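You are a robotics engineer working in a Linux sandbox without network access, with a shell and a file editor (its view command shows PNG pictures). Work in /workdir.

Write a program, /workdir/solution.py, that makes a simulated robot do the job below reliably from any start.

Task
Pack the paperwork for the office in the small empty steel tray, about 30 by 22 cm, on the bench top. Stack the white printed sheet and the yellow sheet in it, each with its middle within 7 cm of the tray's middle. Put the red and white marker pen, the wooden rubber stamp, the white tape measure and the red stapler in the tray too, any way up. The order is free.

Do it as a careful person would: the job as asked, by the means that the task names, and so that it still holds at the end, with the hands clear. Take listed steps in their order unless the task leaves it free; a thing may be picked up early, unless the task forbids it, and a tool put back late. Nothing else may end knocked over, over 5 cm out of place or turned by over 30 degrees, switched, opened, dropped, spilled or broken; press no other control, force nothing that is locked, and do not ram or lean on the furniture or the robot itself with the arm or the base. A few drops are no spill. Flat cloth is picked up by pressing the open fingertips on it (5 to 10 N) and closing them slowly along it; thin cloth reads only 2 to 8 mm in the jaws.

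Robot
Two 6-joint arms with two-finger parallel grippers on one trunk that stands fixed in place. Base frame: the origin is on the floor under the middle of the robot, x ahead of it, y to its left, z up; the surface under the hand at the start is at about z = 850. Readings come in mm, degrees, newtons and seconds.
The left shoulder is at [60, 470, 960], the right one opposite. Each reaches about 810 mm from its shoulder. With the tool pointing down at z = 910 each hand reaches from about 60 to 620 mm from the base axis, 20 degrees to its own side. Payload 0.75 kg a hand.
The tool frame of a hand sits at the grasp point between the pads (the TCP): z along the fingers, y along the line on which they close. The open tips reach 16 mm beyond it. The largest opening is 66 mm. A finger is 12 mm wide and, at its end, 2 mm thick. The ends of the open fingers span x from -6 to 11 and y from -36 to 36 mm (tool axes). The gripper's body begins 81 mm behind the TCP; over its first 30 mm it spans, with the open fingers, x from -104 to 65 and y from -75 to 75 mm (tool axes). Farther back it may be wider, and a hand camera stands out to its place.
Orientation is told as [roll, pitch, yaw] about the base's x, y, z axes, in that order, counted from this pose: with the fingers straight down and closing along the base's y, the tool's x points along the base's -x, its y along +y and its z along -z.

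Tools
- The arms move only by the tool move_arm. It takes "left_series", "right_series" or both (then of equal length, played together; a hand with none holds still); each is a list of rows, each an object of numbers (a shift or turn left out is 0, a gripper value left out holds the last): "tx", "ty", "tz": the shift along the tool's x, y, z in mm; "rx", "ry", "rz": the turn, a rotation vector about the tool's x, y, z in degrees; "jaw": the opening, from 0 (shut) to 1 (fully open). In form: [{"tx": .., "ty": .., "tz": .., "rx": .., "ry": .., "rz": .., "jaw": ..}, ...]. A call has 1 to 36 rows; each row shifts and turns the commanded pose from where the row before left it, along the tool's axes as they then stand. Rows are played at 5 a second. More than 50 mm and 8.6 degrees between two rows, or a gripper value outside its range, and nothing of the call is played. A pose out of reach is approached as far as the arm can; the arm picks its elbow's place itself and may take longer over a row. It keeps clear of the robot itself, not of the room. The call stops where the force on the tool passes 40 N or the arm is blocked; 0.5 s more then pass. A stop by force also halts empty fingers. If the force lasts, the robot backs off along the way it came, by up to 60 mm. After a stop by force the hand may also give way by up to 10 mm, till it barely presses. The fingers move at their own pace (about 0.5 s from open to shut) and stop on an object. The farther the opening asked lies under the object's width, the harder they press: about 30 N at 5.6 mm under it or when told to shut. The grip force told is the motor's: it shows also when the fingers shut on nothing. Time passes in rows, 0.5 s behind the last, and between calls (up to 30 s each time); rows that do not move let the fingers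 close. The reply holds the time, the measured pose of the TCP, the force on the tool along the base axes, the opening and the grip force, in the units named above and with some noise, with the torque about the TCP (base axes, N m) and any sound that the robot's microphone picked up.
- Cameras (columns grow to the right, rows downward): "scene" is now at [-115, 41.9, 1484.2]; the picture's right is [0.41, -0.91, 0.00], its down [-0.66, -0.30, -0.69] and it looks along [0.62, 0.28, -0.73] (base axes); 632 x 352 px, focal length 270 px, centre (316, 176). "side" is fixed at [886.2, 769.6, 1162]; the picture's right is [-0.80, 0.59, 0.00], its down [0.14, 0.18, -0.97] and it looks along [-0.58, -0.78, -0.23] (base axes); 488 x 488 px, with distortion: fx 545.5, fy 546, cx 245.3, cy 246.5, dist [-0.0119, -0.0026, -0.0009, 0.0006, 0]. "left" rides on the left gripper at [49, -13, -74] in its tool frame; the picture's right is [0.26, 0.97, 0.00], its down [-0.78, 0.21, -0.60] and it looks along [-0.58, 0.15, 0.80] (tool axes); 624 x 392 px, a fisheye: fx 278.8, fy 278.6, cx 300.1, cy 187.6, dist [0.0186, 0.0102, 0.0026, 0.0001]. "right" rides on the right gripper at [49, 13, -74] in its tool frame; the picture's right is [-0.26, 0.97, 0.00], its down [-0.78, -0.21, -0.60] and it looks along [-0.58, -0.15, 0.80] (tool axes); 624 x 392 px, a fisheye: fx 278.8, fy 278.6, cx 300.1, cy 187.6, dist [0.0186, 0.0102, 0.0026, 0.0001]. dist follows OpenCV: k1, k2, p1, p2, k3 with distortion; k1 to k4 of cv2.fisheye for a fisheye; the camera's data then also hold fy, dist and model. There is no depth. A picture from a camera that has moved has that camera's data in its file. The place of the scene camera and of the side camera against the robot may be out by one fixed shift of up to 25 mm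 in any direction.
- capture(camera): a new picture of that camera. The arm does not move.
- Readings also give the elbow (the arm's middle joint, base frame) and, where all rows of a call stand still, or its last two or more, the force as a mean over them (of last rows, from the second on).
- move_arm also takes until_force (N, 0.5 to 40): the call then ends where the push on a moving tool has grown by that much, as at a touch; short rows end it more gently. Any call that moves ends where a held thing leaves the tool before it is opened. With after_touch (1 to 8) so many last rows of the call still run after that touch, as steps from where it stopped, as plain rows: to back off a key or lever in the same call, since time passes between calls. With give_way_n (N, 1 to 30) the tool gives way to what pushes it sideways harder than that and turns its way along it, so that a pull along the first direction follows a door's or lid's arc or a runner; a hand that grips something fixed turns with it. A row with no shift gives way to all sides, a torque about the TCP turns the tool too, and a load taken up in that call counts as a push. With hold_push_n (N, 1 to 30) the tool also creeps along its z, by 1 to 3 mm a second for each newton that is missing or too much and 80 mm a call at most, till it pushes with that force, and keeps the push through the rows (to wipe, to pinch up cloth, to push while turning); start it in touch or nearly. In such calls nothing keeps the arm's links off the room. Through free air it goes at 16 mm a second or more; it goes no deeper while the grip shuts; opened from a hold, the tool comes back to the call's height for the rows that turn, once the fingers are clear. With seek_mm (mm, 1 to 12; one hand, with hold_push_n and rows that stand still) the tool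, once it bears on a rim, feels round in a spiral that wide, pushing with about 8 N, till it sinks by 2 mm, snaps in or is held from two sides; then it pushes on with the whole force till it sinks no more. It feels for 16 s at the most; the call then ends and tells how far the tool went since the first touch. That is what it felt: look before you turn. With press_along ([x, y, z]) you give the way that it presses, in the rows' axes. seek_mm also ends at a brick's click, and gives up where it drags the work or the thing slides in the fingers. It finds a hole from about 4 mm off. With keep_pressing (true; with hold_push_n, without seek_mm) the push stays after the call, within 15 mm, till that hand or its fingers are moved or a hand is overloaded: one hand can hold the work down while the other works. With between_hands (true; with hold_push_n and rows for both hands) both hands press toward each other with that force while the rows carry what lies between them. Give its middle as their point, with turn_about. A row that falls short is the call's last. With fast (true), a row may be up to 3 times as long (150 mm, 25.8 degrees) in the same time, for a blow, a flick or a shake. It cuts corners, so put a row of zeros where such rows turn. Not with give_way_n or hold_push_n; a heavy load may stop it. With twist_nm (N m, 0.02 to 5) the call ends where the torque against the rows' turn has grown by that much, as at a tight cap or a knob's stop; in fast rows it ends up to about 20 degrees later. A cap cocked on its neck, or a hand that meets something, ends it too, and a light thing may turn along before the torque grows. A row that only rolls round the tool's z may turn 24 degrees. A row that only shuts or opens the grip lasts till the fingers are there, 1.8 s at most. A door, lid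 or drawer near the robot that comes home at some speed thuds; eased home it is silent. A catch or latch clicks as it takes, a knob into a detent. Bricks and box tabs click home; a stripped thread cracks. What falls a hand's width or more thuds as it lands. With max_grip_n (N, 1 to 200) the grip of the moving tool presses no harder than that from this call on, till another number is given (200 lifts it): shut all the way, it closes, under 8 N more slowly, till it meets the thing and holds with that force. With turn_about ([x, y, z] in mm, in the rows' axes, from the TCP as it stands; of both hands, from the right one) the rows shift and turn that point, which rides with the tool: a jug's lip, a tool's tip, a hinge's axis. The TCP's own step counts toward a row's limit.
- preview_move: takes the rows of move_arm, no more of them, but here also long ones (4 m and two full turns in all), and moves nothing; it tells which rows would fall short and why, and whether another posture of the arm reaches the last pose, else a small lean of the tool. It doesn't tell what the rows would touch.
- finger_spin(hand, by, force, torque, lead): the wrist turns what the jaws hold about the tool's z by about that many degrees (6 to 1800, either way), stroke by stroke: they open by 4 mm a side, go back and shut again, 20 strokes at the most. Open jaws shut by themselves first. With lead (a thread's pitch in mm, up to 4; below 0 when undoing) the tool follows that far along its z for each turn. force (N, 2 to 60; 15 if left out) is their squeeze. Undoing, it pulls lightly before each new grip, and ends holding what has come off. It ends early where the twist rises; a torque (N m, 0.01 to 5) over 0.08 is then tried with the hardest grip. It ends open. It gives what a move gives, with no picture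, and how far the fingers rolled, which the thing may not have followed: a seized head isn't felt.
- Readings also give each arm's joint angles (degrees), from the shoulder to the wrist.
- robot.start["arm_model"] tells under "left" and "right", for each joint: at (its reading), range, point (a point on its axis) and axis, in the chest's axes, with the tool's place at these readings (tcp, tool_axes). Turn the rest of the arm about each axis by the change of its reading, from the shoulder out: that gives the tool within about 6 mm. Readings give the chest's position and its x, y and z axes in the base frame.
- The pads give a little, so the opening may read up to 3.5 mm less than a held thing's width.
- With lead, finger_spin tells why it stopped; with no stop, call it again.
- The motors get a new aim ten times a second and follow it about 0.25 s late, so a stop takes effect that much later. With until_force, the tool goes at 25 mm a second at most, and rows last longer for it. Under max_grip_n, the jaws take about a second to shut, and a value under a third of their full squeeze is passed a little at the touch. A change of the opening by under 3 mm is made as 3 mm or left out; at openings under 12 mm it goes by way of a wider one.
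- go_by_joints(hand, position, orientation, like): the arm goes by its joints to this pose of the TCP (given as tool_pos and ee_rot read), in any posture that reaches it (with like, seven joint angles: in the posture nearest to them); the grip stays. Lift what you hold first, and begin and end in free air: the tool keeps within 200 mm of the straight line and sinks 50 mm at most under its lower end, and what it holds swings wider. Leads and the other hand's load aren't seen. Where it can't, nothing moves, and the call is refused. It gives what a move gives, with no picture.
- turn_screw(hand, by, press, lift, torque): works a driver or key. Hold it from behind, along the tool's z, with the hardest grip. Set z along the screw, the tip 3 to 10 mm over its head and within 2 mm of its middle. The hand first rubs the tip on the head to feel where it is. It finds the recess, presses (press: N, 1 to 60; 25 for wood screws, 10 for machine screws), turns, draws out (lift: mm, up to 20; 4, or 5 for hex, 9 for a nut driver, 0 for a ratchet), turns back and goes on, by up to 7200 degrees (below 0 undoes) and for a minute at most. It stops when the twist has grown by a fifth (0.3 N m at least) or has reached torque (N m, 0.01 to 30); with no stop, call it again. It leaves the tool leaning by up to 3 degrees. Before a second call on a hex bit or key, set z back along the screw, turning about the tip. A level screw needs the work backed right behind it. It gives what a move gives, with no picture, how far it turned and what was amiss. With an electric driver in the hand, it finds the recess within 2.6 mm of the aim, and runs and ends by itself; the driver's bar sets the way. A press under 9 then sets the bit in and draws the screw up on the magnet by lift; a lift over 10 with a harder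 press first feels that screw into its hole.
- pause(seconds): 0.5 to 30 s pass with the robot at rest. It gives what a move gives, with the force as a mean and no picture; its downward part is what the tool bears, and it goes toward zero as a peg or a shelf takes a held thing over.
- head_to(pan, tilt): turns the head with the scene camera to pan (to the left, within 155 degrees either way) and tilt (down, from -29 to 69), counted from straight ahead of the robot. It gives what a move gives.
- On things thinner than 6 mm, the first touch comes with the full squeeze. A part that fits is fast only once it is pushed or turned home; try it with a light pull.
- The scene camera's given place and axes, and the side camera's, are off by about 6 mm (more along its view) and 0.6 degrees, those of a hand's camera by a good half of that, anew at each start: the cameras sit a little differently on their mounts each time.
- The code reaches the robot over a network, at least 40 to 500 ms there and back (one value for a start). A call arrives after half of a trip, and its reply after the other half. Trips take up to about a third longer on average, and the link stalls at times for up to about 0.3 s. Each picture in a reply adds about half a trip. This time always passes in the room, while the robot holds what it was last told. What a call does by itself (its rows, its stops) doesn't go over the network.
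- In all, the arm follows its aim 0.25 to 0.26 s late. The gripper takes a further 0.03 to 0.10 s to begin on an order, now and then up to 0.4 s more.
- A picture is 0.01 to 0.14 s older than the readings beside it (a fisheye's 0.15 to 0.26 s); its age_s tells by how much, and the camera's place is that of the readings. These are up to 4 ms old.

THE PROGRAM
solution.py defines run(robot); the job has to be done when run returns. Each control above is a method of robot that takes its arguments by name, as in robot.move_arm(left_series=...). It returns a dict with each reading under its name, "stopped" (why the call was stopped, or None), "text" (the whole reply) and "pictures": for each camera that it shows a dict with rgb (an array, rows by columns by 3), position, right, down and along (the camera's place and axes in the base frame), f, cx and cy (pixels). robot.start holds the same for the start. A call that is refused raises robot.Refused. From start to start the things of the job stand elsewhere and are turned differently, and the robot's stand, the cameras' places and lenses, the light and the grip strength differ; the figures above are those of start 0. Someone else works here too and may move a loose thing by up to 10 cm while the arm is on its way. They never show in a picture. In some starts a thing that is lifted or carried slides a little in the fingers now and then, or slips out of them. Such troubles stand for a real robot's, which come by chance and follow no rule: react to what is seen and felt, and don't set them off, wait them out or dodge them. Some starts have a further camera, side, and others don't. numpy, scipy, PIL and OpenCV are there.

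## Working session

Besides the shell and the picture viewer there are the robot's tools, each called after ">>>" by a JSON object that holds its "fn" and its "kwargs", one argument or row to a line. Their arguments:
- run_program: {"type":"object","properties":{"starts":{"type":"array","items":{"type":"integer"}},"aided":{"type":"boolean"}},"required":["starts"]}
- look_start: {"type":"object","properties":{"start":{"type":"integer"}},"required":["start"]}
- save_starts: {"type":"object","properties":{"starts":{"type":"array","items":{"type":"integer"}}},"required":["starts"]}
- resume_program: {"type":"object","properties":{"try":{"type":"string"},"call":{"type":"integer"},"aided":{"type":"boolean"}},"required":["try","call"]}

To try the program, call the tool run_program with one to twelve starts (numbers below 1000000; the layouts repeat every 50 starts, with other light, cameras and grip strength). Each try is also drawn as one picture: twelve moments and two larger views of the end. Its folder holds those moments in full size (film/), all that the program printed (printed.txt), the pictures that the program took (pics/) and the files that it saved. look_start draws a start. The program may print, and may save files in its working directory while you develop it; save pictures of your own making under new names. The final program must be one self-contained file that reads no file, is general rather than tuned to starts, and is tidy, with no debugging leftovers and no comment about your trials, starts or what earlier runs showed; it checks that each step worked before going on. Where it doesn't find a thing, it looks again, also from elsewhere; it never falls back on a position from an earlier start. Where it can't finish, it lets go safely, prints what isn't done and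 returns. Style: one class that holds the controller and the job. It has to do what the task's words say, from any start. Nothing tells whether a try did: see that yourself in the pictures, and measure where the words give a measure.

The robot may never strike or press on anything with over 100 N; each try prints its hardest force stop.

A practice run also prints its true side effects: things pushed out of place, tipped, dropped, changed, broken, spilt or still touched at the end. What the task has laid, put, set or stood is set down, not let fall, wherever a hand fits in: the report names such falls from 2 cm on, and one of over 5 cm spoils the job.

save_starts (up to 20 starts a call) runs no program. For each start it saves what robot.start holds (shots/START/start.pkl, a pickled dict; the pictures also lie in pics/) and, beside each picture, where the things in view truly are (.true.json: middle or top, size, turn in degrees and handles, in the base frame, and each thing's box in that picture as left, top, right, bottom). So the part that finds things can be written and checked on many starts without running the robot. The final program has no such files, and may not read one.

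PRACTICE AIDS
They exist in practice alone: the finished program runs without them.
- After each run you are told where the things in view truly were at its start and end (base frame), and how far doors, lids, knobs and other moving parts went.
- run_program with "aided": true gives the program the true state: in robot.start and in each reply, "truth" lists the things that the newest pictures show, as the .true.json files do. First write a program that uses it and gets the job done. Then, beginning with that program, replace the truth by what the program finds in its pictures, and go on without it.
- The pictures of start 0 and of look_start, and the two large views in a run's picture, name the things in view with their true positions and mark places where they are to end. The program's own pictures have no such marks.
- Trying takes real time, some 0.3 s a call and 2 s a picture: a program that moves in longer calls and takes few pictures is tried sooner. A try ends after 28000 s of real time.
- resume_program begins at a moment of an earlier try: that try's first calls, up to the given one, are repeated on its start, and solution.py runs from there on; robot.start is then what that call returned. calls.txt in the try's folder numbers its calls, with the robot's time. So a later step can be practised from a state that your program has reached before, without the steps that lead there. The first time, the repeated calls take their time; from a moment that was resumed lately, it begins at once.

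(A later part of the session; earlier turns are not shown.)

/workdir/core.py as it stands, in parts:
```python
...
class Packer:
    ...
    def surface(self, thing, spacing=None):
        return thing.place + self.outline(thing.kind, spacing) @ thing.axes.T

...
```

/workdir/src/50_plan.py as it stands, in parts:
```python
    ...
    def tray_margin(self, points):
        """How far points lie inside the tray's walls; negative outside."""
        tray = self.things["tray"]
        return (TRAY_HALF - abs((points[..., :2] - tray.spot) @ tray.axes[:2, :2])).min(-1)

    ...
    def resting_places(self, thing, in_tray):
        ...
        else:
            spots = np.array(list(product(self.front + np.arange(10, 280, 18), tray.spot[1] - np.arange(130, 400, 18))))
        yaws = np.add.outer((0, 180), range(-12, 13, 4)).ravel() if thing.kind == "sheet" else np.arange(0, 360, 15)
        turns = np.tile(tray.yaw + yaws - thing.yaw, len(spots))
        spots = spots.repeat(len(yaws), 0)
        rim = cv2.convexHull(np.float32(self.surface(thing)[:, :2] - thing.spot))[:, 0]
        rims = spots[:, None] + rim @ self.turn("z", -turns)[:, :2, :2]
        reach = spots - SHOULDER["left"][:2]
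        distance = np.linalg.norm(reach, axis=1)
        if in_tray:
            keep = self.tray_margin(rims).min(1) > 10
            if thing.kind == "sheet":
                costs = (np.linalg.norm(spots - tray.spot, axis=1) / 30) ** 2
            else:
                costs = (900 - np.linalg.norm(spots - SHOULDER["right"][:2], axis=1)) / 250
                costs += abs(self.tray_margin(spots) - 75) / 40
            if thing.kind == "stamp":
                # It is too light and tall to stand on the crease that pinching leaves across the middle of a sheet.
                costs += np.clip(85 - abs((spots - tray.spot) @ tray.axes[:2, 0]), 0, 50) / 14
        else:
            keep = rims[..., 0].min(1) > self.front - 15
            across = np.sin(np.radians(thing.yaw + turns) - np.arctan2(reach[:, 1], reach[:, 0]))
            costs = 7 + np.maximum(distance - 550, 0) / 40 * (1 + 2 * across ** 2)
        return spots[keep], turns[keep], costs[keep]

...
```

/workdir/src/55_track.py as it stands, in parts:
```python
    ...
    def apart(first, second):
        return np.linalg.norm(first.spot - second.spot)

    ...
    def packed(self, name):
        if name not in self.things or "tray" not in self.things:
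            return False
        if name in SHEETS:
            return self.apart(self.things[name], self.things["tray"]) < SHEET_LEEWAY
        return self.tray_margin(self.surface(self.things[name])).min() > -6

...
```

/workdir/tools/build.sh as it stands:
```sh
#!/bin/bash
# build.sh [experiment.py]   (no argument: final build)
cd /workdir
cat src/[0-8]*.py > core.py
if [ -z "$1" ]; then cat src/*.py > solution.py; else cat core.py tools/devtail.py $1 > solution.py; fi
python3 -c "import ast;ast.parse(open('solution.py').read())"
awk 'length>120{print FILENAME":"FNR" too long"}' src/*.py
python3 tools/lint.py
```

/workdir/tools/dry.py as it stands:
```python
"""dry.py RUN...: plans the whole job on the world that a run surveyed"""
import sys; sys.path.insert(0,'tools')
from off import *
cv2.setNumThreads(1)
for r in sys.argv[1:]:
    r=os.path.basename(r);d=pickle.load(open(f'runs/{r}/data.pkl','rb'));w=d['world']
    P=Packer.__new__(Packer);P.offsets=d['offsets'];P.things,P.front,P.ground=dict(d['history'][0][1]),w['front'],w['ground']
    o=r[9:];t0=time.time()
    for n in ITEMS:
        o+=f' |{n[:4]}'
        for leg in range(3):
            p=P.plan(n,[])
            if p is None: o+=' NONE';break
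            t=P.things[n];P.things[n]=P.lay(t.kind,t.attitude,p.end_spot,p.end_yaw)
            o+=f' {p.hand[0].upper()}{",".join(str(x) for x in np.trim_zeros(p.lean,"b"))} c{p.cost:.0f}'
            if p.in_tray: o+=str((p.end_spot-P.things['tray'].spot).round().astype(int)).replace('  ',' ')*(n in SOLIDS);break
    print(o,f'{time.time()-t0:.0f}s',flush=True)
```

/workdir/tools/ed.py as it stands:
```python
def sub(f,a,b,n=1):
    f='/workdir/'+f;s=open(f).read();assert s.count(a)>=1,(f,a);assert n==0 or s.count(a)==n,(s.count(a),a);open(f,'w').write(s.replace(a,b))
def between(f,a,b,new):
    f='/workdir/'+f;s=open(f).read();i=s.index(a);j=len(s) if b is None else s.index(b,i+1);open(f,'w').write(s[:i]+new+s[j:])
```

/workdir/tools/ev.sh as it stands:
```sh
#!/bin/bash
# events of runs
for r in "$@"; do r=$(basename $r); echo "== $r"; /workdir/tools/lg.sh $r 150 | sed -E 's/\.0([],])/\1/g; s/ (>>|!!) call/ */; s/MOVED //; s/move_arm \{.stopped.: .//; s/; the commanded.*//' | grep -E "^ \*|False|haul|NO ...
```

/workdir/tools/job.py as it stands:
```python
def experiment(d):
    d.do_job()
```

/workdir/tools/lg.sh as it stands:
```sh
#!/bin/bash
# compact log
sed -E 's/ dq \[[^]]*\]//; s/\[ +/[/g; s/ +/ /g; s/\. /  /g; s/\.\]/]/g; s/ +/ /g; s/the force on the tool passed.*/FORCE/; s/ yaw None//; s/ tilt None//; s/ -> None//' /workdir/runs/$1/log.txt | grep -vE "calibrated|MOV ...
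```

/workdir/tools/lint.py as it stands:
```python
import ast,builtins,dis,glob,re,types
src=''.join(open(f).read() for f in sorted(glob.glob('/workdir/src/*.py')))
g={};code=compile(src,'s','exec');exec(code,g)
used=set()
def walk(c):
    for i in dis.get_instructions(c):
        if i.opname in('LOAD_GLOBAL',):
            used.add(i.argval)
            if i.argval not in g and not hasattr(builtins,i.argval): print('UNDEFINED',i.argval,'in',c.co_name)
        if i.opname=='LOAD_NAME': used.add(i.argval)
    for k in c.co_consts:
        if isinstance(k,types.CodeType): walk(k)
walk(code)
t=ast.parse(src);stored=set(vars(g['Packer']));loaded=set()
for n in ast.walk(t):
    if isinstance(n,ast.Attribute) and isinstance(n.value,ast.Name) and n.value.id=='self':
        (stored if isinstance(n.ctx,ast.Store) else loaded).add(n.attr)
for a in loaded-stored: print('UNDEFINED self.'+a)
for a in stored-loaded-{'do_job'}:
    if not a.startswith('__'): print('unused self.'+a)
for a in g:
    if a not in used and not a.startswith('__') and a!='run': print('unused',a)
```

>>> {"fn": "run_program", "kwargs": {
  "starts": [52,53,56,58,60,63],
  "aided": true
}}

```text
start 52: the program ran to its end; ended at 396 s after 190 calls; force stops 0; side effects: none; picture: runs/028_start52/film.png
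truly, at the start (base frame, mm): cube test sheet middle [360.0, -40.0, 850.0], its own corners [[443.0, 58.0, 850.0], [295.0, 71.0, 850.0], [277.0, -138.0, 850.0], [425.0, -151.0, 850.0]], 100% lying open; sample tray middle [390.0, 200.0, 872.0], turned 0.0 degrees; delivery note middle [360.0, 440.0, 850.0], its own corners [[421.0, 553.0, 850.0], [274.0, 535.0, 850.0], [299.0, 327.0, 850.0], [446.0, 345.0, 850.0]], 100% lying open; marker pen middle [473.0, -265.0, 859.0], turned -47.0 degrees; rubber stamp middle [289.0, -179.0, 889.0], turned -1.0 degrees; stapler middle [530.0, -99.0, 866.0], turned -174.0 degrees; tape measure middle [596.0, 212.0, 883.0], turned 100.0 degrees; stapler arm middle [529.0, -99.0, 891.0], turned to -0.0 degrees (shut 0.0, open 9.0); rebound hammer plunger middle [650.0, 317.0, 875.0], slid to -0.0 (shut 0.0, open 60.0); mould oil pot middle [680.0, 180.0, 872.0], turned -90.0 degrees
truly, at the end (base frame, mm): cube test sheet middle [426.0, 202.0, 855.0], its own corners [[329.0, 285.0, 855.0], [317.0, 138.0, 854.0], [520.0, 117.0, 854.0], [537.0, 264.0, 859.0]], 100% lying open; sample tray middle [390.0, 200.0, 872.0], turned 0.0 degrees; delivery note middle [412.0, 200.0, 857.0], its own corners [[517.0, 136.0, 855.0], [502.0, 283.0, 858.0], [307.0, 265.0, 855.0], [321.0, 118.0, 854.0]], 96% lying open; marker pen middle [304.0, 187.0, 863.0], turned -90.0 degrees; rubber stamp middle [479.0, 140.0, 894.0], turned 33.0 degrees; stapler middle [351.0, 188.0, 871.0], turned -92.0 degrees; tape measure middle [461.0, 225.0, 888.0], turned 104.0 degrees; probe thermometer middle [290.0, -620.0, 860.0], turned -90.0 degrees; cover meter middle [400.0, -681.0, 893.0], turned -90.0 degrees; mould of fresh concrete middle [590.0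, -500.0, 906.0], turned -90.0 degrees; mould of fresh concrete middle [590.0, -670.0, 906.0], turned -90.0 degrees; rebound hammer middle [650.0, 470.0, 877.0], turned -90.0 degrees; stapler arm middle [351.0, 187.0, 896.0], turned to -0.0 degrees (shut 0.0, open 9.0); concrete cube middle [350.0, -850.0, 900.0], turned -90.0 degrees; duster middle [365.0, 865.0, 863.0], its own corners [[427.0, 937.0, 852.0], [438.0, 862.0, 856.0], [282.0, 823.0, 851.0], [316.0, 918.0, 851.0]], 36% lying open; rebound hammer plunger middle [650.0, 317.0, 875.0], slid to -0.0 (shut 0.0, open 60.0)
truly, parts that move: stapler arm turns from 0 (shut) to 9 (open) degrees: -0 at the start, -0 to -0 on the way, -0 at the end; rebound hammer plunger slides from 0 (shut) to 60 (open) mm: -0 at the start, -0 to -0 on the way, -0 at the end; bench scale tare button slides from 0 (shut) to 2 (open) mm: -0 at the start, -0 to -0 on the way, -0 at the end; ultrasonic pulse tester sliding probe slides from 0 (shut) to 46 (open) mm: 0 at the start, 0 to 0 on the way, 0 at the end; ultrasonic pulse tester power switch turns from 0 (shut) to 60 (open) degrees: 0 at the start, 0 to 0 on the way, 0 at the end; ultrasonic pulse tester pulse button slides from 0 (shut) to 4 (open) mm: -0 at the start, -0 to -0 on the way, -0 at the end; cube height gauge jaw slides from 0 (shut) to 80 (open) mm: 0.3 at the start, 0.3 to 0.3 on the way, 0.3 at the end; tag printer print button slides from 0 (shut) to 4 (open) mm: -0 at the start, -0 to -0 on the way, -0 at the end
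Everything is in the tray.

start 53: the program ran to its end; ended at 411 s after 204 calls; force stops 0; side effects: none; picture: runs/028_start53/film.png
truly, at the start (base frame, mm): cube test sheet middle [360.0, -90.0, 850.0], its own corners [[443.0, 8.0, 850.0], [295.0, 21.0, 850.0], [277.0, -188.0, 850.0], [425.0, -201.0, 850.0]], 100% lying open; sample tray middle [390.0, 150.0, 872.0], turned 0.0 degrees; delivery note middle [360.0, 390.0, 850.0], its own corners [[421.0, 503.0, 850.0], [274.0, 485.0, 850.0], [299.0, 277.0, 850.0], [446.0, 295.0, 850.0]], 100% lying open; marker pen middle [507.0, -277.0, 859.0], turned -117.0 degrees; rubber stamp middle [263.0, -362.0, 889.0], turned -67.0 degrees; stapler middle [523.0, -141.0, 866.0], turned -10.0 degrees; tape measure middle [490.0, 330.0, 883.0], turned 55.0 degrees; stapler arm middle [524.0, -141.0, 891.0], turned to -0.0 degrees (shut 0.0, open 9.0); rebound hammer plunger middle [650.0, 268.0, 875.0], slid to -0.0 (shut 0.0, open 60.0); rebound hammer middle [650.0, 420.0, 877.0], turned -90.0 degrees; mould oil pot middle [680.0, 130.0, 872.0], turned -90.0 degrees; ultrasonic pulse tester sliding probe middle [820.0, 245.0, 914.0], slid to 0.0 (shut 0.0, open 46.0)
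truly, at the end (base frame, mm): cube test sheet middle [363.0, 145.0, 856.0], its own corners [[274.0, 231.0, 854.0], [259.0, 84.0, 854.0], [449.0, 57.0, 854.0], [473.0, 203.0, 854.0]], 96% lying open; sample tray middle [390.0, 150.0, 872.0], turned 0.0 degrees; delivery note middle [391.0, 156.0, 859.0], its own corners [[495.0, 98.0, 854.0], [469.0, 244.0, 854.0], [288.0, 213.0, 871.0], [313.0, 68.0, 857.0]], 90% lying open; marker pen middle [277.0, 140.0, 862.0], turned -88.0 degrees; rubber stamp middle [471.0, 97.0, 893.0], turned -12.0 degrees; stapler middle [358.0, 136.0, 875.0], turned 75.0 degrees; tape measure middle [459.0, 177.0, 888.0], turned 31.0 degrees; probe thermometer middle [290.0, -670.0, 860.0], turned -90.0 degrees; mould of fresh concrete middle [590.0, -550.0, 906.0], turned -90.0 degrees; cover meter middle [400.0, -731.0, 893.0], turned -90.0 degrees; mould of fresh concrete middle [590.0, -720.0, 906.0], turned -90.0 degrees; rebound hammer middle [650.0, 420.0, 877.0], turned -90.0 degrees; duster middle [365.0, 815.0, 863.0], its own corners [[426.0, 887.0, 852.0], [437.0, 812.0, 856.0], [282.0, 773.0, 851.0], [316.0, 868.0, 851.0]], 36% lying open; bench scale tare button middle [694.0, -410.0, 914.0], slid to -0.0 (shut 0.0, open 2.0); stapler arm middle [359.0, 136.0, 900.0], turned to -0.0 degrees (shut 0.0, open 9.0); concrete cube middle [350.0, -900.0, 900.0], turned -90.0 degrees
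truly, parts that move: stapler arm turns from 0 (shut) to 9 (open) degrees: -0 at the start, -0 to -0 on the way, -0 at the end; rebound hammer plunger slides from 0 (shut) to 60 (open) mm: -0 at the start, -0 to -0 on the way, -0 at the end; ultrasonic pulse tester sliding probe slides from 0 (shut) to 46 (open) mm: 0 at the start, 0 to 0 on the way, 0 at the end; bench scale tare button slides from 0 (shut) to 2 (open) mm: -0 at the start, -0 to -0 on the way, -0 at the end; ultrasonic pulse tester power switch turns from 0 (shut) to 60 (open) degrees: 0 at the start, 0 to 0 on the way, 0 at the end; ultrasonic pulse tester pulse button slides from 0 (shut) to 4 (open) mm: -0 at the start, -0 to -0 on the way, -0 at the end; cube height gauge jaw slides from 0 (shut) to 80 (open) mm: 0.3 at the start, 0.3 to 0.3 on the way, 0.3 at the end; tag printer lid turns from 0 (shut) to 85 (open) degrees: -0 at the start, -0 to -0 on the way, -0 at the end
Everything is in the tray.

start 56: the program ran to its end; ended at 378 s after 186 calls; force stops 3, the hardest at 40 N; side effects: none; picture: runs/028_start56/film.png
truly, at the start (base frame, mm): cube test sheet middle [360.0, -90.0, 850.0], its own corners [[443.0, 8.0, 850.0], [295.0, 21.0, 850.0], [277.0, -188.0, 850.0], [425.0, -201.0, 850.0]], 100% lying open; sample tray middle [390.0, 150.0, 872.0], turned 0.0 degrees; delivery note middle [360.0, 390.0, 850.0], its own corners [[421.0, 503.0, 850.0], [274.0, 485.0, 850.0], [299.0, 277.0, 850.0], [446.0, 295.0, 850.0]], 100% lying open; marker pen middle [524.0, -263.0, 859.0], turned -30.0 degrees; rubber stamp middle [295.0, -238.0, 889.0], turned -48.0 degrees; stapler middle [530.0, -128.0, 866.0], turned -179.0 degrees; tape measure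 middle [577.0, 370.0, 883.0], turned 62.0 degrees; stapler arm middle [529.0, -128.0, 891.0], turned to -0.0 degrees (shut 0.0, open 9.0); rebound hammer plunger middle [650.0, 267.0, 875.0], slid to -0.0 (shut 0.0, open 60.0); mould oil pot middle [680.0, 130.0, 872.0], turned -90.0 degrees
truly, at the end (base frame, mm): cube test sheet middle [392.0, 154.0, 856.0], its own corners [[290.0, 226.0, 854.0], [292.0, 78.0, 854.0], [496.0, 83.0, 854.0], [491.0, 231.0, 855.0]], 99% lying open; sample tray middle [390.0, 150.0, 872.0], turned 0.0 degrees; delivery note middle [381.0, 150.0, 858.0], its own corners [[486.0, 82.0, 854.0], [476.0, 229.0, 856.0], [277.0, 218.0, 855.0], [285.0, 70.0, 854.0]], 98% lying open; marker pen middle [318.0, 122.0, 864.0], turned 59.0 degrees; rubber stamp middle [472.0, 92.0, 894.0], turned -36.0 degrees; stapler middle [310.0, 166.0, 871.0], turned -119.0 degrees; tape measure middle [464.0, 179.0, 888.0], turned 30.0 degrees; probe thermometer middle [290.0, -670.0, 860.0], turned -90.0 degrees; mould of fresh concrete middle [590.0, -550.0, 906.0], turned -90.0 degrees; cover meter middle [400.0, -731.0, 893.0], turned -90.0 degrees; mould of fresh concrete middle [590.0, -720.0, 906.0], turned -90.0 degrees; rebound hammer middle [650.0, 420.0, 877.0], turned -90.0 degrees; duster middle [365.0, 815.0, 863.0], its own corners [[427.0, 887.0, 852.0], [437.0, 812.0, 856.0], [282.0, 773.0, 851.0], [316.0, 868.0, 851.0]], 36% lying open; bench scale tare button middle [694.0, -410.0, 914.0], slid to -0.0 (shut 0.0, open 2.0); stapler arm middle [309.0, 165.0, 896.0], turned to -0.0 degrees (shut 0.0, open 9.0); concrete cube middle [350.0, -900.0, 900.0], turned -90.0 degrees
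truly, parts that move: stapler arm turns from 0 (shut) to 9 (open) degrees: -0 at the start, -0 to -0 on the way, -0 at the end; rebound hammer plunger slides from 0 (shut) to 60 (open) mm: -0 at the start, -0 to -0 on the way, -0 at the end; ultrasonic pulse tester sliding probe slides from 0 (shut) to 46 (open) mm: 0 at the start, 0 to 0 on the way, 0 at the end; ultrasonic pulse tester pulse button slides from 0 (shut) to 4 (open) mm: -0 at the start, -0 to -0 on the way, -0 at the end; bench scale tare button slides from 0 (shut) to 2 (open) mm: -0 at the start, -0 to -0 on the way, -0 at the end; ultrasonic pulse tester power switch turns from 0 (shut) to 60 (open) degrees: 0 at the start, 0 to 0 on the way, 0 at the end; cube height gauge jaw slides from 0 (shut) to 80 (open) mm: 0.3 at the start, 0.3 to 0.3 on the way, 0.3 at the end; tag printer print button slides from 0 (shut) to 4 (open) mm: -0 at the start, -0 to -0 on the way, -0 at the end
Everything is in the tray.

start 58: the program ran to its end; ended at 1054 s after 540 calls; force stops 0; side effects: none; picture: runs/028_start58/film.png
truly, at the start (base frame, mm): cube test sheet middle [360.0, -140.0, 850.0], its own corners [[443.0, -42.0, 850.0], [295.0, -29.0, 850.0], [277.0, -238.0, 850.0], [425.0, -251.0, 850.0]], 100% lying open; sample tray middle [471.0, 103.0, 872.0], turned -1.0 degrees; delivery note middle [360.0, 340.0, 850.0], its own corners [[421.0, 453.0, 850.0], [274.0, 435.0, 850.0], [299.0, 227.0, 850.0], [446.0, 245.0, 850.0]], 100% lying open; marker pen middle [564.0, -324.0, 859.0], turned 107.0 degrees; rubber stamp middle [341.0, -311.0, 889.0], turned 81.0 degrees; stapler middle [669.0, -172.0, 866.0], turned -150.0 degrees; tape measure middle [565.0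, 283.0, 883.0], turned 49.0 degrees; rebound hammer plunger middle [650.0, 218.0, 875.0], slid to -0.0 (shut 0.0, open 60.0); stapler arm middle [668.0, -173.0, 891.0], turned to -0.0 degrees (shut 0.0, open 9.0); mould oil pot middle [680.0, 80.0, 872.0], turned -90.0 degrees; rebound hammer middle [650.0, 370.0, 877.0], turned -90.0 degrees
truly, at the end (base frame, mm): cube test sheet middle [433.0, 77.0, 855.0], its own corners [[330.0, 153.0, 854.0], [327.0, 6.0, 854.0], [537.0, 2.0, 854.0], [537.0, 150.0, 854.0]], 100% lying open; sample tray middle [468.0, 103.0, 872.0], turned 0.0 degrees; delivery note middle [457.0, 104.0, 856.0], its own corners [[571.0, 46.0, 854.0], [545.0, 192.0, 854.0], [348.0, 166.0, 855.0], [362.0, 18.0, 855.0]], 100% lying open; marker pen middle [367.0, 94.0, 862.0], turned 73.0 degrees; rubber stamp middle [270.0, -27.0, 866.0], turned 14.0 degrees; stapler middle [488.0, 64.0, 871.0], turned -149.0 degrees; tape measure middle [511.0, 148.0, 888.0], turned 34.0 degrees; probe thermometer middle [290.0, -720.0, 860.0], turned -90.0 degrees; mould of fresh concrete middle [590.0, -600.0, 906.0], turned -90.0 degrees; duster middle [365.0, 765.0, 863.0], its own corners [[426.0, 837.0, 852.0], [437.0, 762.0, 856.0], [282.0, 723.0, 851.0], [316.0, 818.0, 851.0]], 36% lying open; cover meter middle [400.0, -781.0, 893.0], turned -90.0 degrees; rebound hammer middle [650.0, 370.0, 877.0], turned -90.0 degrees; bench scale tare button middle [694.0, -460.0, 914.0], slid to -0.0 (shut 0.0, open 2.0); mould of fresh concrete middle [590.0, -770.0, 906.0], turned -90.0 degrees
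truly, parts that move: rebound hammer plunger slides from 0 (shut) to 60 (open) mm: -0 at the start, -0 to -0 on the way, -0 at the end; stapler arm turns from 0 (shut) to 9 (open) degrees: -0 at the start, -0 to -0 on the way, -0 at the end; ultrasonic pulse tester sliding probe slides from 0 (shut) to 46 (open) mm: 0 at the start, 0 to 0 on the way, 0 at the end; bench scale tare button slides from 0 (shut) to 2 (open) mm: -0 at the start, -0 to -0 on the way, -0 at the end; ultrasonic pulse tester pulse button slides from 0 (shut) to 4 (open) mm: -0 at the start, -0 to -0 on the way, -0 at the end; ultrasonic pulse tester power switch turns from 0 (shut) to 60 (open) degrees: 0 at the start, 0 to 0 on the way, 0 at the end; cube height gauge jaw slides from 0 (shut) to 80 (open) mm: 0.3 at the start, 0.3 to 0.3 on the way, 0.3 at the end; tag printer lid turns from 0 (shut) to 85 (open) degrees: -0 at the start, -0 to -0 on the way, -0 at the end
Not in the tray: stamp

start 60: the program ran to its end; ended at 514 s after 211 calls; force stops 1, the hardest at 40 N; side effects: none; picture: runs/028_start60/film.png
truly, at the start (base frame, mm): cube test sheet middle [410.0, -90.0, 850.0], its own corners [[493.0, 8.0, 850.0], [345.0, 21.0, 850.0], [327.0, -188.0, 850.0], [475.0, -201.0, 850.0]], 100% lying open; sample tray middle [440.0, 150.0, 872.0], turned 0.0 degrees; delivery note middle [410.0, 390.0, 850.0], its own corners [[471.0, 503.0, 850.0], [324.0, 485.0, 850.0], [349.0, 277.0, 850.0], [496.0, 295.0, 850.0]], 100% lying open; marker pen middle [442.0, -278.0, 859.0], turned 3.0 degrees; rubber stamp middle [443.0, -330.0, 889.0], turned -177.0 degrees; stapler middle [665.0, -115.0, 866.0], turned 170.0 degrees; tape measure middle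 [629.0, 357.0, 883.0], turned -68.0 degrees; stapler arm middle [664.0, -115.0, 891.0], turned to -0.0 degrees (shut 0.0, open 9.0)
truly, at the end (base frame, mm): cube test sheet middle [478.0, 143.0, 859.0], its own corners [[575.0, 77.0, 878.0], [573.0, 224.0, 870.0], [366.0, 202.0, 854.0], [390.0, 56.0, 857.0]], 95% lying open; sample tray middle [440.0, 150.0, 872.0], turned 0.0 degrees; delivery note middle [450.0, 155.0, 859.0], its own corners [[552.0, 89.0, 873.0], [543.0, 234.0, 860.0], [346.0, 222.0, 854.0], [357.0, 75.0, 854.0]], 94% lying open; marker pen middle [359.0, 150.0, 862.0], turned -88.0 degrees; rubber stamp middle [325.0, 88.0, 893.0], turned -87.0 degrees; stapler middle [424.0, 143.0, 874.0], turned -103.0 degrees; tape measure middle [511.0, 175.0, 888.0], turned -90.0 degrees; probe thermometer middle [340.0, -670.0, 860.0], turned -90.0 degrees; cover meter middle [450.0, -731.0, 893.0], turned -90.0 degrees; mould of fresh concrete middle [640.0, -550.0, 906.0], turned -90.0 degrees; duster middle [415.0, 815.0, 863.0], its own corners [[477.0, 887.0, 852.0], [487.0, 812.0, 856.0], [332.0, 773.0, 851.0], [366.0, 868.0, 851.0]], 36% lying open; mould of fresh concrete middle [640.0, -720.0, 906.0], turned -90.0 degrees; rebound hammer middle [700.0, 420.0, 877.0], turned -90.0 degrees; stapler arm middle [420.0, 141.0, 899.0], turned to -0.0 degrees (shut 0.0, open 9.0); concrete cube middle [400.0, -900.0, 900.0], turned -90.0 degrees; bench scale tare button middle [744.0, -410.0, 914.0], slid to -0.0 (shut 0.0, open 2.0)
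truly, parts that move: stapler arm turns from 0 (shut) to 9 (open) degrees: -0 at the start, -0 to -0 on the way, -0 at the end; bench scale tare button slides from 0 (shut) to 2 (open) mm: -0 at the start, -0 to -0 on the way, -0 at the end; rebound hammer plunger slides from 0 (shut) to 60 (open) mm: -0 at the start, -0 to -0 on the way, -0 at the end; ultrasonic pulse tester sliding probe slides from 0 (shut) to 46 (open) mm: 0 at the start, 0 to 0 on the way, 0 at the end; ultrasonic pulse tester power switch turns from 0 (shut) to 60 (open) degrees: 0 at the start, 0 to 0 on the way, 0 at the end; ultrasonic pulse tester pulse button slides from 0 (shut) to 4 (open) mm: -0 at the start, -0 to -0 on the way, -0 at the end; cube height gauge jaw slides from 0 (shut) to 80 (open) mm: 0.3 at the start, 0.3 to 0.3 on the way, 0.3 at the end; tag printer print button slides from 0 (shut) to 4 (open) mm: -0 at the start, -0 to -0 on the way, -0 at the end
Everything is in the tray.

start 63: the program ran to its end; ended at 359 s after 186 calls; force stops 0; side effects: none; picture: runs/028_start63/film.png
truly, at the start (base frame, mm): cube test sheet middle [360.0, -190.0, 850.0], its own corners [[443.0, -92.0, 850.0], [295.0, -79.0, 850.0], [277.0, -288.0, 850.0], [425.0, -301.0, 850.0]], 100% lying open; sample tray middle [390.0, 50.0, 872.0], turned 0.0 degrees; delivery note middle [360.0, 290.0, 850.0], its own corners [[421.0, 403.0, 850.0], [274.0, 385.0, 850.0], [299.0, 177.0, 850.0], [446.0, 195.0, 850.0]], 100% lying open; marker pen middle [565.0, -419.0, 859.0], turned -69.0 degrees; rubber stamp middle [295.0, -378.0, 889.0], turned 51.0 degrees; stapler middle [636.0, -143.0, 866.0], turned -21.0 degrees; tape measure middle [558.0,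 214.0, 883.0], turned -143.0 degrees; stapler arm middle [637.0, -144.0, 891.0], turned to -0.0 degrees (shut 0.0, open 9.0); rebound hammer plunger middle [650.0, 168.0, 875.0], slid to -0.0 (shut 0.0, open 60.0)
truly, at the end (base frame, mm): cube test sheet middle [421.0, 41.0, 855.0], its own corners [[323.0, 123.0, 854.0], [313.0, -25.0, 855.0], [516.0, -43.0, 858.0], [532.0, 104.0, 861.0]], 100% lying open; sample tray middle [390.0, 50.0, 872.0], turned 0.0 degrees; delivery note middle [408.0, 56.0, 857.0], its own corners [[507.0, -22.0, 856.0], [506.0, 126.0, 857.0], [321.0, 139.0, 855.0], [301.0, -8.0, 856.0]], 96% lying open; marker pen middle [356.0, 13.0, 872.0], turned -13.0 degrees; rubber stamp middle [472.0, 9.0, 894.0], turned 94.0 degrees; stapler middle [333.0, 90.0, 870.0], turned 14.0 degrees; tape measure middle [459.0, 78.0, 888.0], turned -166.0 degrees; duster middle [365.0, 715.0, 863.0], its own corners [[426.0, 787.0, 852.0], [437.0, 712.0, 856.0], [282.0, 673.0, 851.0], [316.0, 768.0, 851.0]], 36% lying open; probe thermometer middle [290.0, -770.0, 860.0], turned -90.0 degrees; mould of fresh concrete middle [590.0, -650.0, 906.0], turned -90.0 degrees; bench scale tare button middle [694.0, -510.0, 914.0], slid to -0.0 (shut 0.0, open 2.0); cover meter middle [400.0, -831.0, 893.0], turned -90.0 degrees; rebound hammer middle [650.0, 320.0, 877.0], turned -90.0 degrees; mould of fresh concrete middle [590.0, -820.0, 906.0], turned -90.0 degrees
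truly, parts that move: stapler arm turns from 0 (shut) to 9 (open) degrees: -0 at the start, -0 to -0 on the way, -0 at the end; rebound hammer plunger slides from 0 (shut) to 60 (open) mm: -0 at the start, -0 to -0 on the way, -0 at the end; bench scale tare button slides from 0 (shut) to 2 (open) mm: -0 at the start, -0 to -0 on the way, -0 at the end; ultrasonic pulse tester sliding probe slides from 0 (shut) to 46 (open) mm: 0 at the start, 0 to 0 on the way, 0 at the end; ultrasonic pulse tester pulse button slides from 0 (shut) to 4 (open) mm: -0 at the start, -0 to -0 on the way, -0 at the end; reference stone chest basalt drawer slides from 0 (shut) to 270 (open) mm: 0 at the start, 0 to 0 on the way, 0 at the end; ultrasonic pulse tester power switch turns from 0 (shut) to 60 (open) degrees: 0 at the start, 0 to 0 on the way, 0 at the end; cube height gauge jaw slides from 0 (shut) to 80 (open) mm: 0.3 at the start, 0.3 to 0.3 on the way, 0.3 at the end
Everything is in the tray.
```

```bash
cd /workdir; tools/lg.sh 028_start58 150 | sed -n '/PLAN stamp/,$p' | grep -vE "lifted True|down True" | cut -c1-135 | head -50
```

```text
[180 356s v51] PLAN stamp right [-35 0 0] 1.36 True [356 133] 8 3s
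[186 368s v52] confirm stamp True [341 -308] yaw 72 att 0 score 0.84 | truth d [0 3] z 889.0 yaw 81.0 tilt 0 shift [0 0] [0 0]
[191 374s v53] held True right at [340.2 -306.4 914.7] err [-0.1 1.9 -0.8] [0 -0 0.3] F [0.9, 0.0, 3.7] w 29.8 25.8
 >> call 195 MOVED marker pen [360.0, 101.0, 862.0] -> [369.0, 99.0, 863.0] yaw 75.0 -> 74.0 tilt 179
 >> call 196 MOVED marker pen [369.0, 99.0, 863.0] -> [376.0, 92.0, 863.0] yaw 74.0 -> 72.0 tilt 170
[200 390s v55] confirm stamp False [365 138] yaw 90 att 0 score 0.34 | truth d [21 18] z 892.0 yaw 71.0 tilt 41 shift [9 4.5] [12 6]
[209 411s v58] spot stamp True [330 125] yaw 252 att 90 score 0.57 | truth d [-14 5] z 892.0 yaw 71.0 tilt 41
[209 411s v58] PLAN stamp left [-5 0 0] 11.01 False [278 -42] -57 3s
[213 422s v59] confirm stamp True [333 122] yaw 250 att 90 score 0.53 | truth d [-11 2] z 892.0 yaw 71.0 tilt 41 shift [3 -3] [4 -4]
 >> call 215 MOVED rubber stamp [344.0, 120.0, 892.0] -> [337.0, 113.0, 894.0] yaw 71.0 -> 79.0 tilt 31
[218 428s v60] held True left at [314.2 129.2 870.7] err [-0.1 1.7 -1.9] [-0.1 0.1 -0.4] F [-1.8, 1.1, 5.2] w 19.8 26.7
[226 443s v61] confirm stamp True [272 -33] yaw 188 att 90 score 0.56 | truth d [1 -3] z 866.0 yaw 8.0 tilt 89 shift [-6 9] [-6 10]
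[226 443s v61] PLAN stamp right [30 0 0] 1.36 False [278 -24] 7 5s
[231 460s v62] confirm stamp True [271 -28] yaw 188 att 90 score 0.56 | truth d [-0 2] z 866.0 yaw 8.0 tilt 89 shift [-1.5 4.5] [-2 6]
[236 467s v63] held True right at [263.6 -5.3 865.9] err [-0.8 -0.9 -2.6] [-0.3 -0.3 0.1] F [-3.3, -17.0, 1.3] w 30.5 25.3
[244 479s v64] confirm stamp True [280 -27] yaw 202 att 90 score 0.59 | truth d [-1 2] z 866.0 yaw 24.0 tilt 89 shift [1.5 -3 ] [2 0]
[244 479s v64] PLAN stamp left [25 0 0] 0.8 False [278 -24] -7 6s
[249 499s v65] confirm stamp True [278 -28] yaw 205 att 90 score 0.61 | truth d [-3 0] z 866.0 yaw 24.0 tilt 89 shift [-1.5 -1.5] [-2 -
[254 506s v66] held True left at [265 -7.7 866.5] err [-0.6 -0.3 -2.5] [-0.1 0 0.1] F [0.3, -0.9, 3.4] w 30.5 25.9
[262 517s v67] confirm stamp True [283 -24] yaw 202 att 90 score 0.59 | truth d [-3 0] z 866.0 yaw 20.0 tilt 89 shift [4.5 0 ] [4 0]
[262 517s v67] PLAN stamp right [-35 0 0] 1.72 False [278 -24] -7 6s
[267 536s v68] confirm stamp True [286 -22] yaw 200 att 90 score 0.68 | truth d [-0 2] z 866.0 yaw 20.0 tilt 89 shift [3 1.5] [4 0]
[272 543s v69] held True right at [278.2 -3.2 867.4] err [0.3 -0.9 -3.6] [-0.1 -0 -0.1] F [-1.1, -4.5, 2.2] w 31.8 27.0
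[280 554s v70] confirm stamp True [280 -24] yaw 198 att 90 score 0.67 | truth d [-1 2] z 866.0 yaw 19.0 tilt 89 shift [1.5 0 ] [2 0]
[280 554s v70] PLAN stamp right [25 0 0] 1.73 False [278 -24] -2 6s
[284 569s v71] confirm stamp True [280 -24] yaw 198 att 90 score 0.59 | truth d [-1 2] z 866.0 yaw 19.0 tilt 89 shift [0 0] [0 0]
[289 576s v72] held True right at [268.8 -2.6 867.2] err [-0.8 -0.8 -1.8] [0.2 -0.3 -0.1] F [-1.0, -6.7, 3.4] w 31.5 26.3
[297 587s v73] confirm stamp True [283 -26] yaw 202 att 90 score 0.57 | truth d [-1 2] z 866.0 yaw 25.0 tilt 89 shift [4.5 -1.5] [4 0]
[297 587s v73] PLAN stamp left [-35 0 0] 1.74 False [278 -24] -7 5s
[302 603s v74] confirm stamp True [284 -27] yaw 205 att 90 score 0.66 | truth d [0 1] z 866.0 yaw 25.0 tilt 89 shift [1.5 -1.5] [2 -2]
[307 610s v75] held True left at [275.1 -7.9 869.7] err [0.4 -0.4 -1.4] [0 -0.4 -0.1] F [-0.1, -2.1, 5.4] w 32.0 27.0
[315 621s v76] confirm stamp True [281 -22] yaw 198 att 90 score 0.64 | truth d [-1 -0] z 866.0 yaw 20.0 tilt 89 shift [3 1.5] [4 2]
[315 621s v76] PLAN stamp left [30 0 0] 2.55 False [278 -24] -2 5s
[319 634s v77] confirm stamp True [280 -21] yaw 200 att 90 score 0.59 | truth d [-2 1] z 866.0 yaw 20.0 tilt 89 shift [-1.5 1.5] [-2 2]
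[324 641s v78] held True left at [268.7 2.9 866.9] err [0.3 2 -1.7] [0.2 -0.1 0.2] F [0.3, -2.0, 4.2] w 32.2 26.7
[332 652s v79] confirm stamp True [284 -28] yaw 202 att 90 score 0.59 | truth d [-2 0] z 866.0 yaw 21.0 tilt 89 shift [6 -4.5] [6 -4]
[395 743s v108] spot tray True [465 106] yaw 0 att 0 score 0.50 | truth d [-3 3] z 872.0 yaw 0.0 tilt 0
[395 743s v108] spot stamp True [285 -27] yaw 203 att 90 score 0.57 | truth d [-1 2] z 866.0 yaw 21.0 tilt 89
[395 743s v108] PLAN stamp right [30 0 0] 1.64 False [271 -24] -8 3s
[400 780s v109] confirm stamp True [285 -27] yaw 201 att 90 score 0.58 | truth d [-1 2] z 866.0 yaw 21.0 tilt 89 shift [0 0] [0 0]
[405 786s v110] held True right at [275.3 -7 865 ] err [1.7 -2.1 -3.6] [-0.2 0 0 ] F [-3.7, -10.9, 1.3] w 30.0 26.5
[413 798s v111] confirm stamp True [274 -24] yaw 202 att 90 score 0.55 | truth d [-0 2] z 866.0 yaw 27.0 tilt 89 shift [3 0] [0 0]
[413 798s v111] PLAN stamp left [20 0 0] 0.5 False [271 -24] -7 5s
[418 818s v112] confirm stamp True [272 -27] yaw 207 att 90 score 0.61 | truth d [-2 -1] z 866.0 yaw 27.0 tilt 89 shift [-1.5 -3 ] [-2 
[423 825s v113] held True left at [258.5 -7.6 868.2] err [-0.4 -1.1 -1.2] [-0.1 0.1 0.4] F [-1.5, 8.0, 1.3] w 30.8 26.8
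[431 836s v114] confirm stamp True [277 -27] yaw 202 att 90 score 0.60 | truth d [-1 0] z 866.0 yaw 21.0 tilt 89 shift [6 -3] [6 -2]
[431 836s v114] PLAN stamp right [-30 0 0] 1.21 False [271 -24] -7 7s
[436 856s v115] confirm stamp True [278 -26] yaw 200 att 90 score 0.67 | truth d [0 2] z 866.0 yaw 21.0 tilt 89 shift [1.5 1.5] [2 2]
[441 863s v116] held True right at [271.9 -7.3 869.1] err [1.3 -1.7 -2 ] [0.2 0.1 -0 ] F [0.3, -1.7, 4.2] w 29.5 26.0
[449 873s v117] confirm stamp True [275 -20] yaw 202 att 90 score 0.55 | truth d [-1 6] z 866.0 yaw 31.0 tilt 89 shift [4.5 4.5] [2 12]
```

```bash
cd /workdir && tools/lg.sh 028_start58 150 | grep -E "marker" | head -8 | cut -c1-130; python3 - <<'E'
import sys; sys.path.insert(0,'tools')
from ed import *
f='src/50_plan.py'
between(f,'            if thing.kind == "stamp":','        else:\n            keep = rims','''            if thing.kind in ("marker", "stamp"):
                # Light things roll or topple off the crease that pinching leaves across the middle of a sheet.
                costs += np.clip(100 - abs((spots - tray.spot) @ tray.axes[:2, 0]), 0, 60) / 20
''')
sub(f,'''            keep = rims[..., 0].min(1) > self.front - 15
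''','''            keep = (rims[..., 0].min(1) > self.front - 15) & (from_middle < self.apart(thing, tray) - 30)
''')
sub(f,'''        distance = np.linalg.norm(reach, axis=1)
''','''        distance, from_middle = np.linalg.norm([reach, spots - tray.spot], axis=2)
''')
sub(f,'costs = (np.linalg.norm(spots - tray.spot, axis=1) / 30) ** 2','costs = (from_middle / 30) ** 2')
sub('src/55_track.py','return self.tray_margin(self.surface(self.things[name])).min() > -6','return self.tray_margin(self.things[name].spot) > 0')
E
python3 tools/dry.py runs/025_* runs/027_* > /tmp/a & python3 tools/dry.py runs/026_* runs/028_* > /tmp/b; wait; cat /tmp/a /tmp/b | sed 's/|whit.*|tape/tape/'
```

```text
[63 89s v28] spot marker True [563 -320] yaw 107 att 0 score 0.85 | truth d [-1 4] z 859.0 yaw 107.0 tilt 0
[129 261s v39] PLAN marker right [25 0 0] 0.69 True [398 92] -31 3s
 >> call 132 MOVED marker pen [564.0, -324.0, 859.0] -> [514.0, -292.0, 859.0] yaw 107.0 -> 108.0 tilt 5
[136 275s v40] confirm marker False [551 -318] yaw 102 att 0 score 0.03 | truth d [40 -28] z 859.0 yaw 109.0 tilt 0 shift [-12 1.5
[142 287s v43] spot marker True [510 -286] yaw 108 att 0 score 0.82 | truth d [-1 4] z 859.0 yaw 109.0 tilt 0
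[142 287s v43] PLAN marker right [25 0 0] 0.69 True [398 92] -33 3s
[146 300s v44] confirm marker True [510 -288] yaw 108 att 0 score 0.77 | truth d [-1 2] z 859.0 yaw 109.0 tilt 0 shift [0 -1.5] [0
[160 322s v47] confirm marker True [391 93] yaw 77 att 0 score 0.56 | truth d [-1 2] z 865.0 yaw 77.0 tilt 48 shift [-7.5 1.5] [-8
26 tape L c0[70 43] |mark R30 c1[-98 -15] |stap R-45 c2[ 0 14] |stam R-45 c2[ 99 -55] 19s
27 tape L0,8 c2[70 28] |mark R-20 c0[-84 -14] |stap R-30 c1[-14 -14] |stam R-40 c2[ 98 -57] 17s
28 tape L-40 c5[70 42] |mark R-10 c0[-84 -28] |stap R-25 c1[-14 -14] |stam R-30 c1[-98 41] 18s
29 tape L c0[70 42] |mark R-10 c0[-84 -28] |stap R-20 c0[-14 -28] |stam R-30 c1[-98 55] 17s
30 tape L-60,-16,-20 c13[70 27] |mark R35 c1[-84 -13] |stap R-60,0,10 c7[ 14 -42] |stam R-20 c0[-113 -55] 18s
31 tape L10 c1[69 30] |mark R40 c2[-84 -16] |stap R-40 c3[-28 -15] |stam L-55 c4[ 99 -54] 18s
50 tape L15 c1[70 41] |mark R-30 c2[-98 -27] |stap L-35 c1[ 14 -28] |stam L5 c0[-97 71] 17s
51 tape L c0[70 28] |mark R30 c1[-98 -28] |stap R50,0,-10 c5[-14 14] |stam L-50 c3[ 98 -42] 16s
54 tape L-20 c5[70 29] |mark R15 c0[-98 -15] |stap R5,-16 c3[ 14 -42] |stam R-35 c1[-56 41] 14s
55 tape L-60,-8,-20 c11[70 28] |mark R-25 c1[-84 -28] |stap R-40 c2[-14 -14] |stam R45 c2[-98 43] 14s
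57 tape L c0[70 42] |mark R30 c1[-98 -13] |stap R35 c1[-42 -14] |stam R-45 c2[ 98 -57] 16s
59 tape L-10 c0[71 41] |mark R-20 c0[-84 -27] |stap L-60 c6[ 55 -43] |stam R-40 c2[-97 44] 14s
32 tape L c0[70 28] |mark R40 c2[-84 -14] |stap R-40 c3[-28 -14] |stam R-55 c3[ 84 -56] 19s
33 tape L c0[70 28] |mark R30 c1[-98 -13] |stap R-40 c2[-14 14] |stam R-45 c2[ 98 -57] 19s
34 tape L-45,0,-20 c6[70 28] |mark R-20 c1[-84 -28] |stap R-35 c1[-28 -14] |stam R-35 c1[-112  13] 19s
35 tape L15 c2[70 29] |mark R30 c2[-98 -15] |stap R-35 c1[-14 -14] |stam R-45 c2[ 99 -55] 17s
36 tape L-35,-16 c7[70 28] |mark R35 c3[-84 -28] |stap R50,16 c7[-28 14] |stam R-60 c4[ 98 -55] 18s
37 tape L c0[70 42] |mark R15 c0[-98  0] |stap R25 c1[ 28 -42] |stam R-30 c1[-42 28] 18s
52 tape L20 c2[70 27] |mark R40 c2[-84 -13] |stap R-40 c3[-42 -14] |stam L-40 c2[ 97 -57] 17s
53 tape L c0[70 28] |mark R30 c1[-98 -15] |stap R-35 c1[-14 -14] |stam R-40 c2[ 98 -69] 16s
56 tape L10 c3[70 28] |mark R-20 c0[-84 -28] |stap R-30 c1[-28 -14] |stam R-40 c2[ 98 -57] 15s
58 tape L c0[42 42] |mark R30 c1[-98 -15] |stap R-35 c2[ 14 -42] |stam R-35 c1[-70 14] 16s
60 tape L15 c1[70 28] |mark R35 c5[-84  0] |stap R-45 c3[-14 -14] |stam R-50 c3[ 98 -71] 14s
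63 tape L-5 c0[70 28] |mark R5 c0[-84  0] |stap R-45 c3[ 56 -42] |stam R c0[-98 -55] 15s
```

```bash
cd /workdir; N=24 tools/ev.sh runs/028_start{52,53,56,60,63} | grep -v "spot .* sheet True" | grep -v "check tray" | cut -c1-140; tools/build.sh tools/job.py
```

```text
== 028_start52
[182 375s v50] confirm stamp False [491 128] yaw 26 att 0 score 0.63 | truth d [12 -12] z 894.0 yaw 33.0 tilt 2 shift [13.5 -10.5] [14 -10]
[188 390s v53] spot stamp True [483 134] yaw 32 att 0 score 0.82 | truth d [4 -6] z 894.0 yaw 33.0 tilt 2
== 028_start53
 * 124 marker pen [507, -277, 859] -> [476, -282, 859] yaw -117.0 -> -118.0 tilt 0
 * 125 marker pen [476, -282, 859] -> [420, -292, 860] yaw -118.0 -> -119.0 tilt 36
[127 253s v39] confirm marker False [512 -276] yaw 239 att 0 score -0.01 | truth d [92 16] z 860.0 yaw -119.0 tilt 36 shift [4.5 -1.5] [-64 
[133 264s v42] spot marker True [418 -290] yaw 242 att 0 score 0.76 | truth d [-2 2] z 860.0 yaw -119.0 tilt 36
[152 303s v46] confirm marker False [286 139] yaw 270 att 0 score 0.50 | truth d [-2 0] z 862.0 yaw -91.0 tilt 53 shift [-16.5 1.5] [-18 2]
[161 324s v49] spot marker True [285 140] yaw 270 att 0 score 0.67 | truth d [-3 1] z 862.0 yaw -91.0 tilt 53
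 * 175 marker pen [288, 139, 862] -> [278, 140, 862] yaw -91.0 -> -89.0 tilt 57
== 028_start56
 * 142 stopped in row 4 (right hand): FORCE
 * 143 stopped in row 4 (right hand): FORCE
 * 185 stopped in row 5 (right hand): FORCE
== 028_start60
 * 72 stopped in row 6 (left hand): the held thing left the tool
 * 148 stopped in row 3 (right hand): FORCE
 * 154 stapler [665, -115, 866] -> [616, -186, 866] yaw 170.0 -> -171.0 tilt 0
[158 388s v46] held False right at [632.2 -114.4 886.7] err [-0.9 0.3 -6.5] [-0.1 0.2 0.4] F [-6.8, -6.7, 1.6] w 0.0 26.7
[169 414s v49] spot stapler True [611 -190] yaw 188 att 0 score 0.82 | truth d [-5 -4] z 866.0 yaw -171.0 tilt 0
== 028_start63
```

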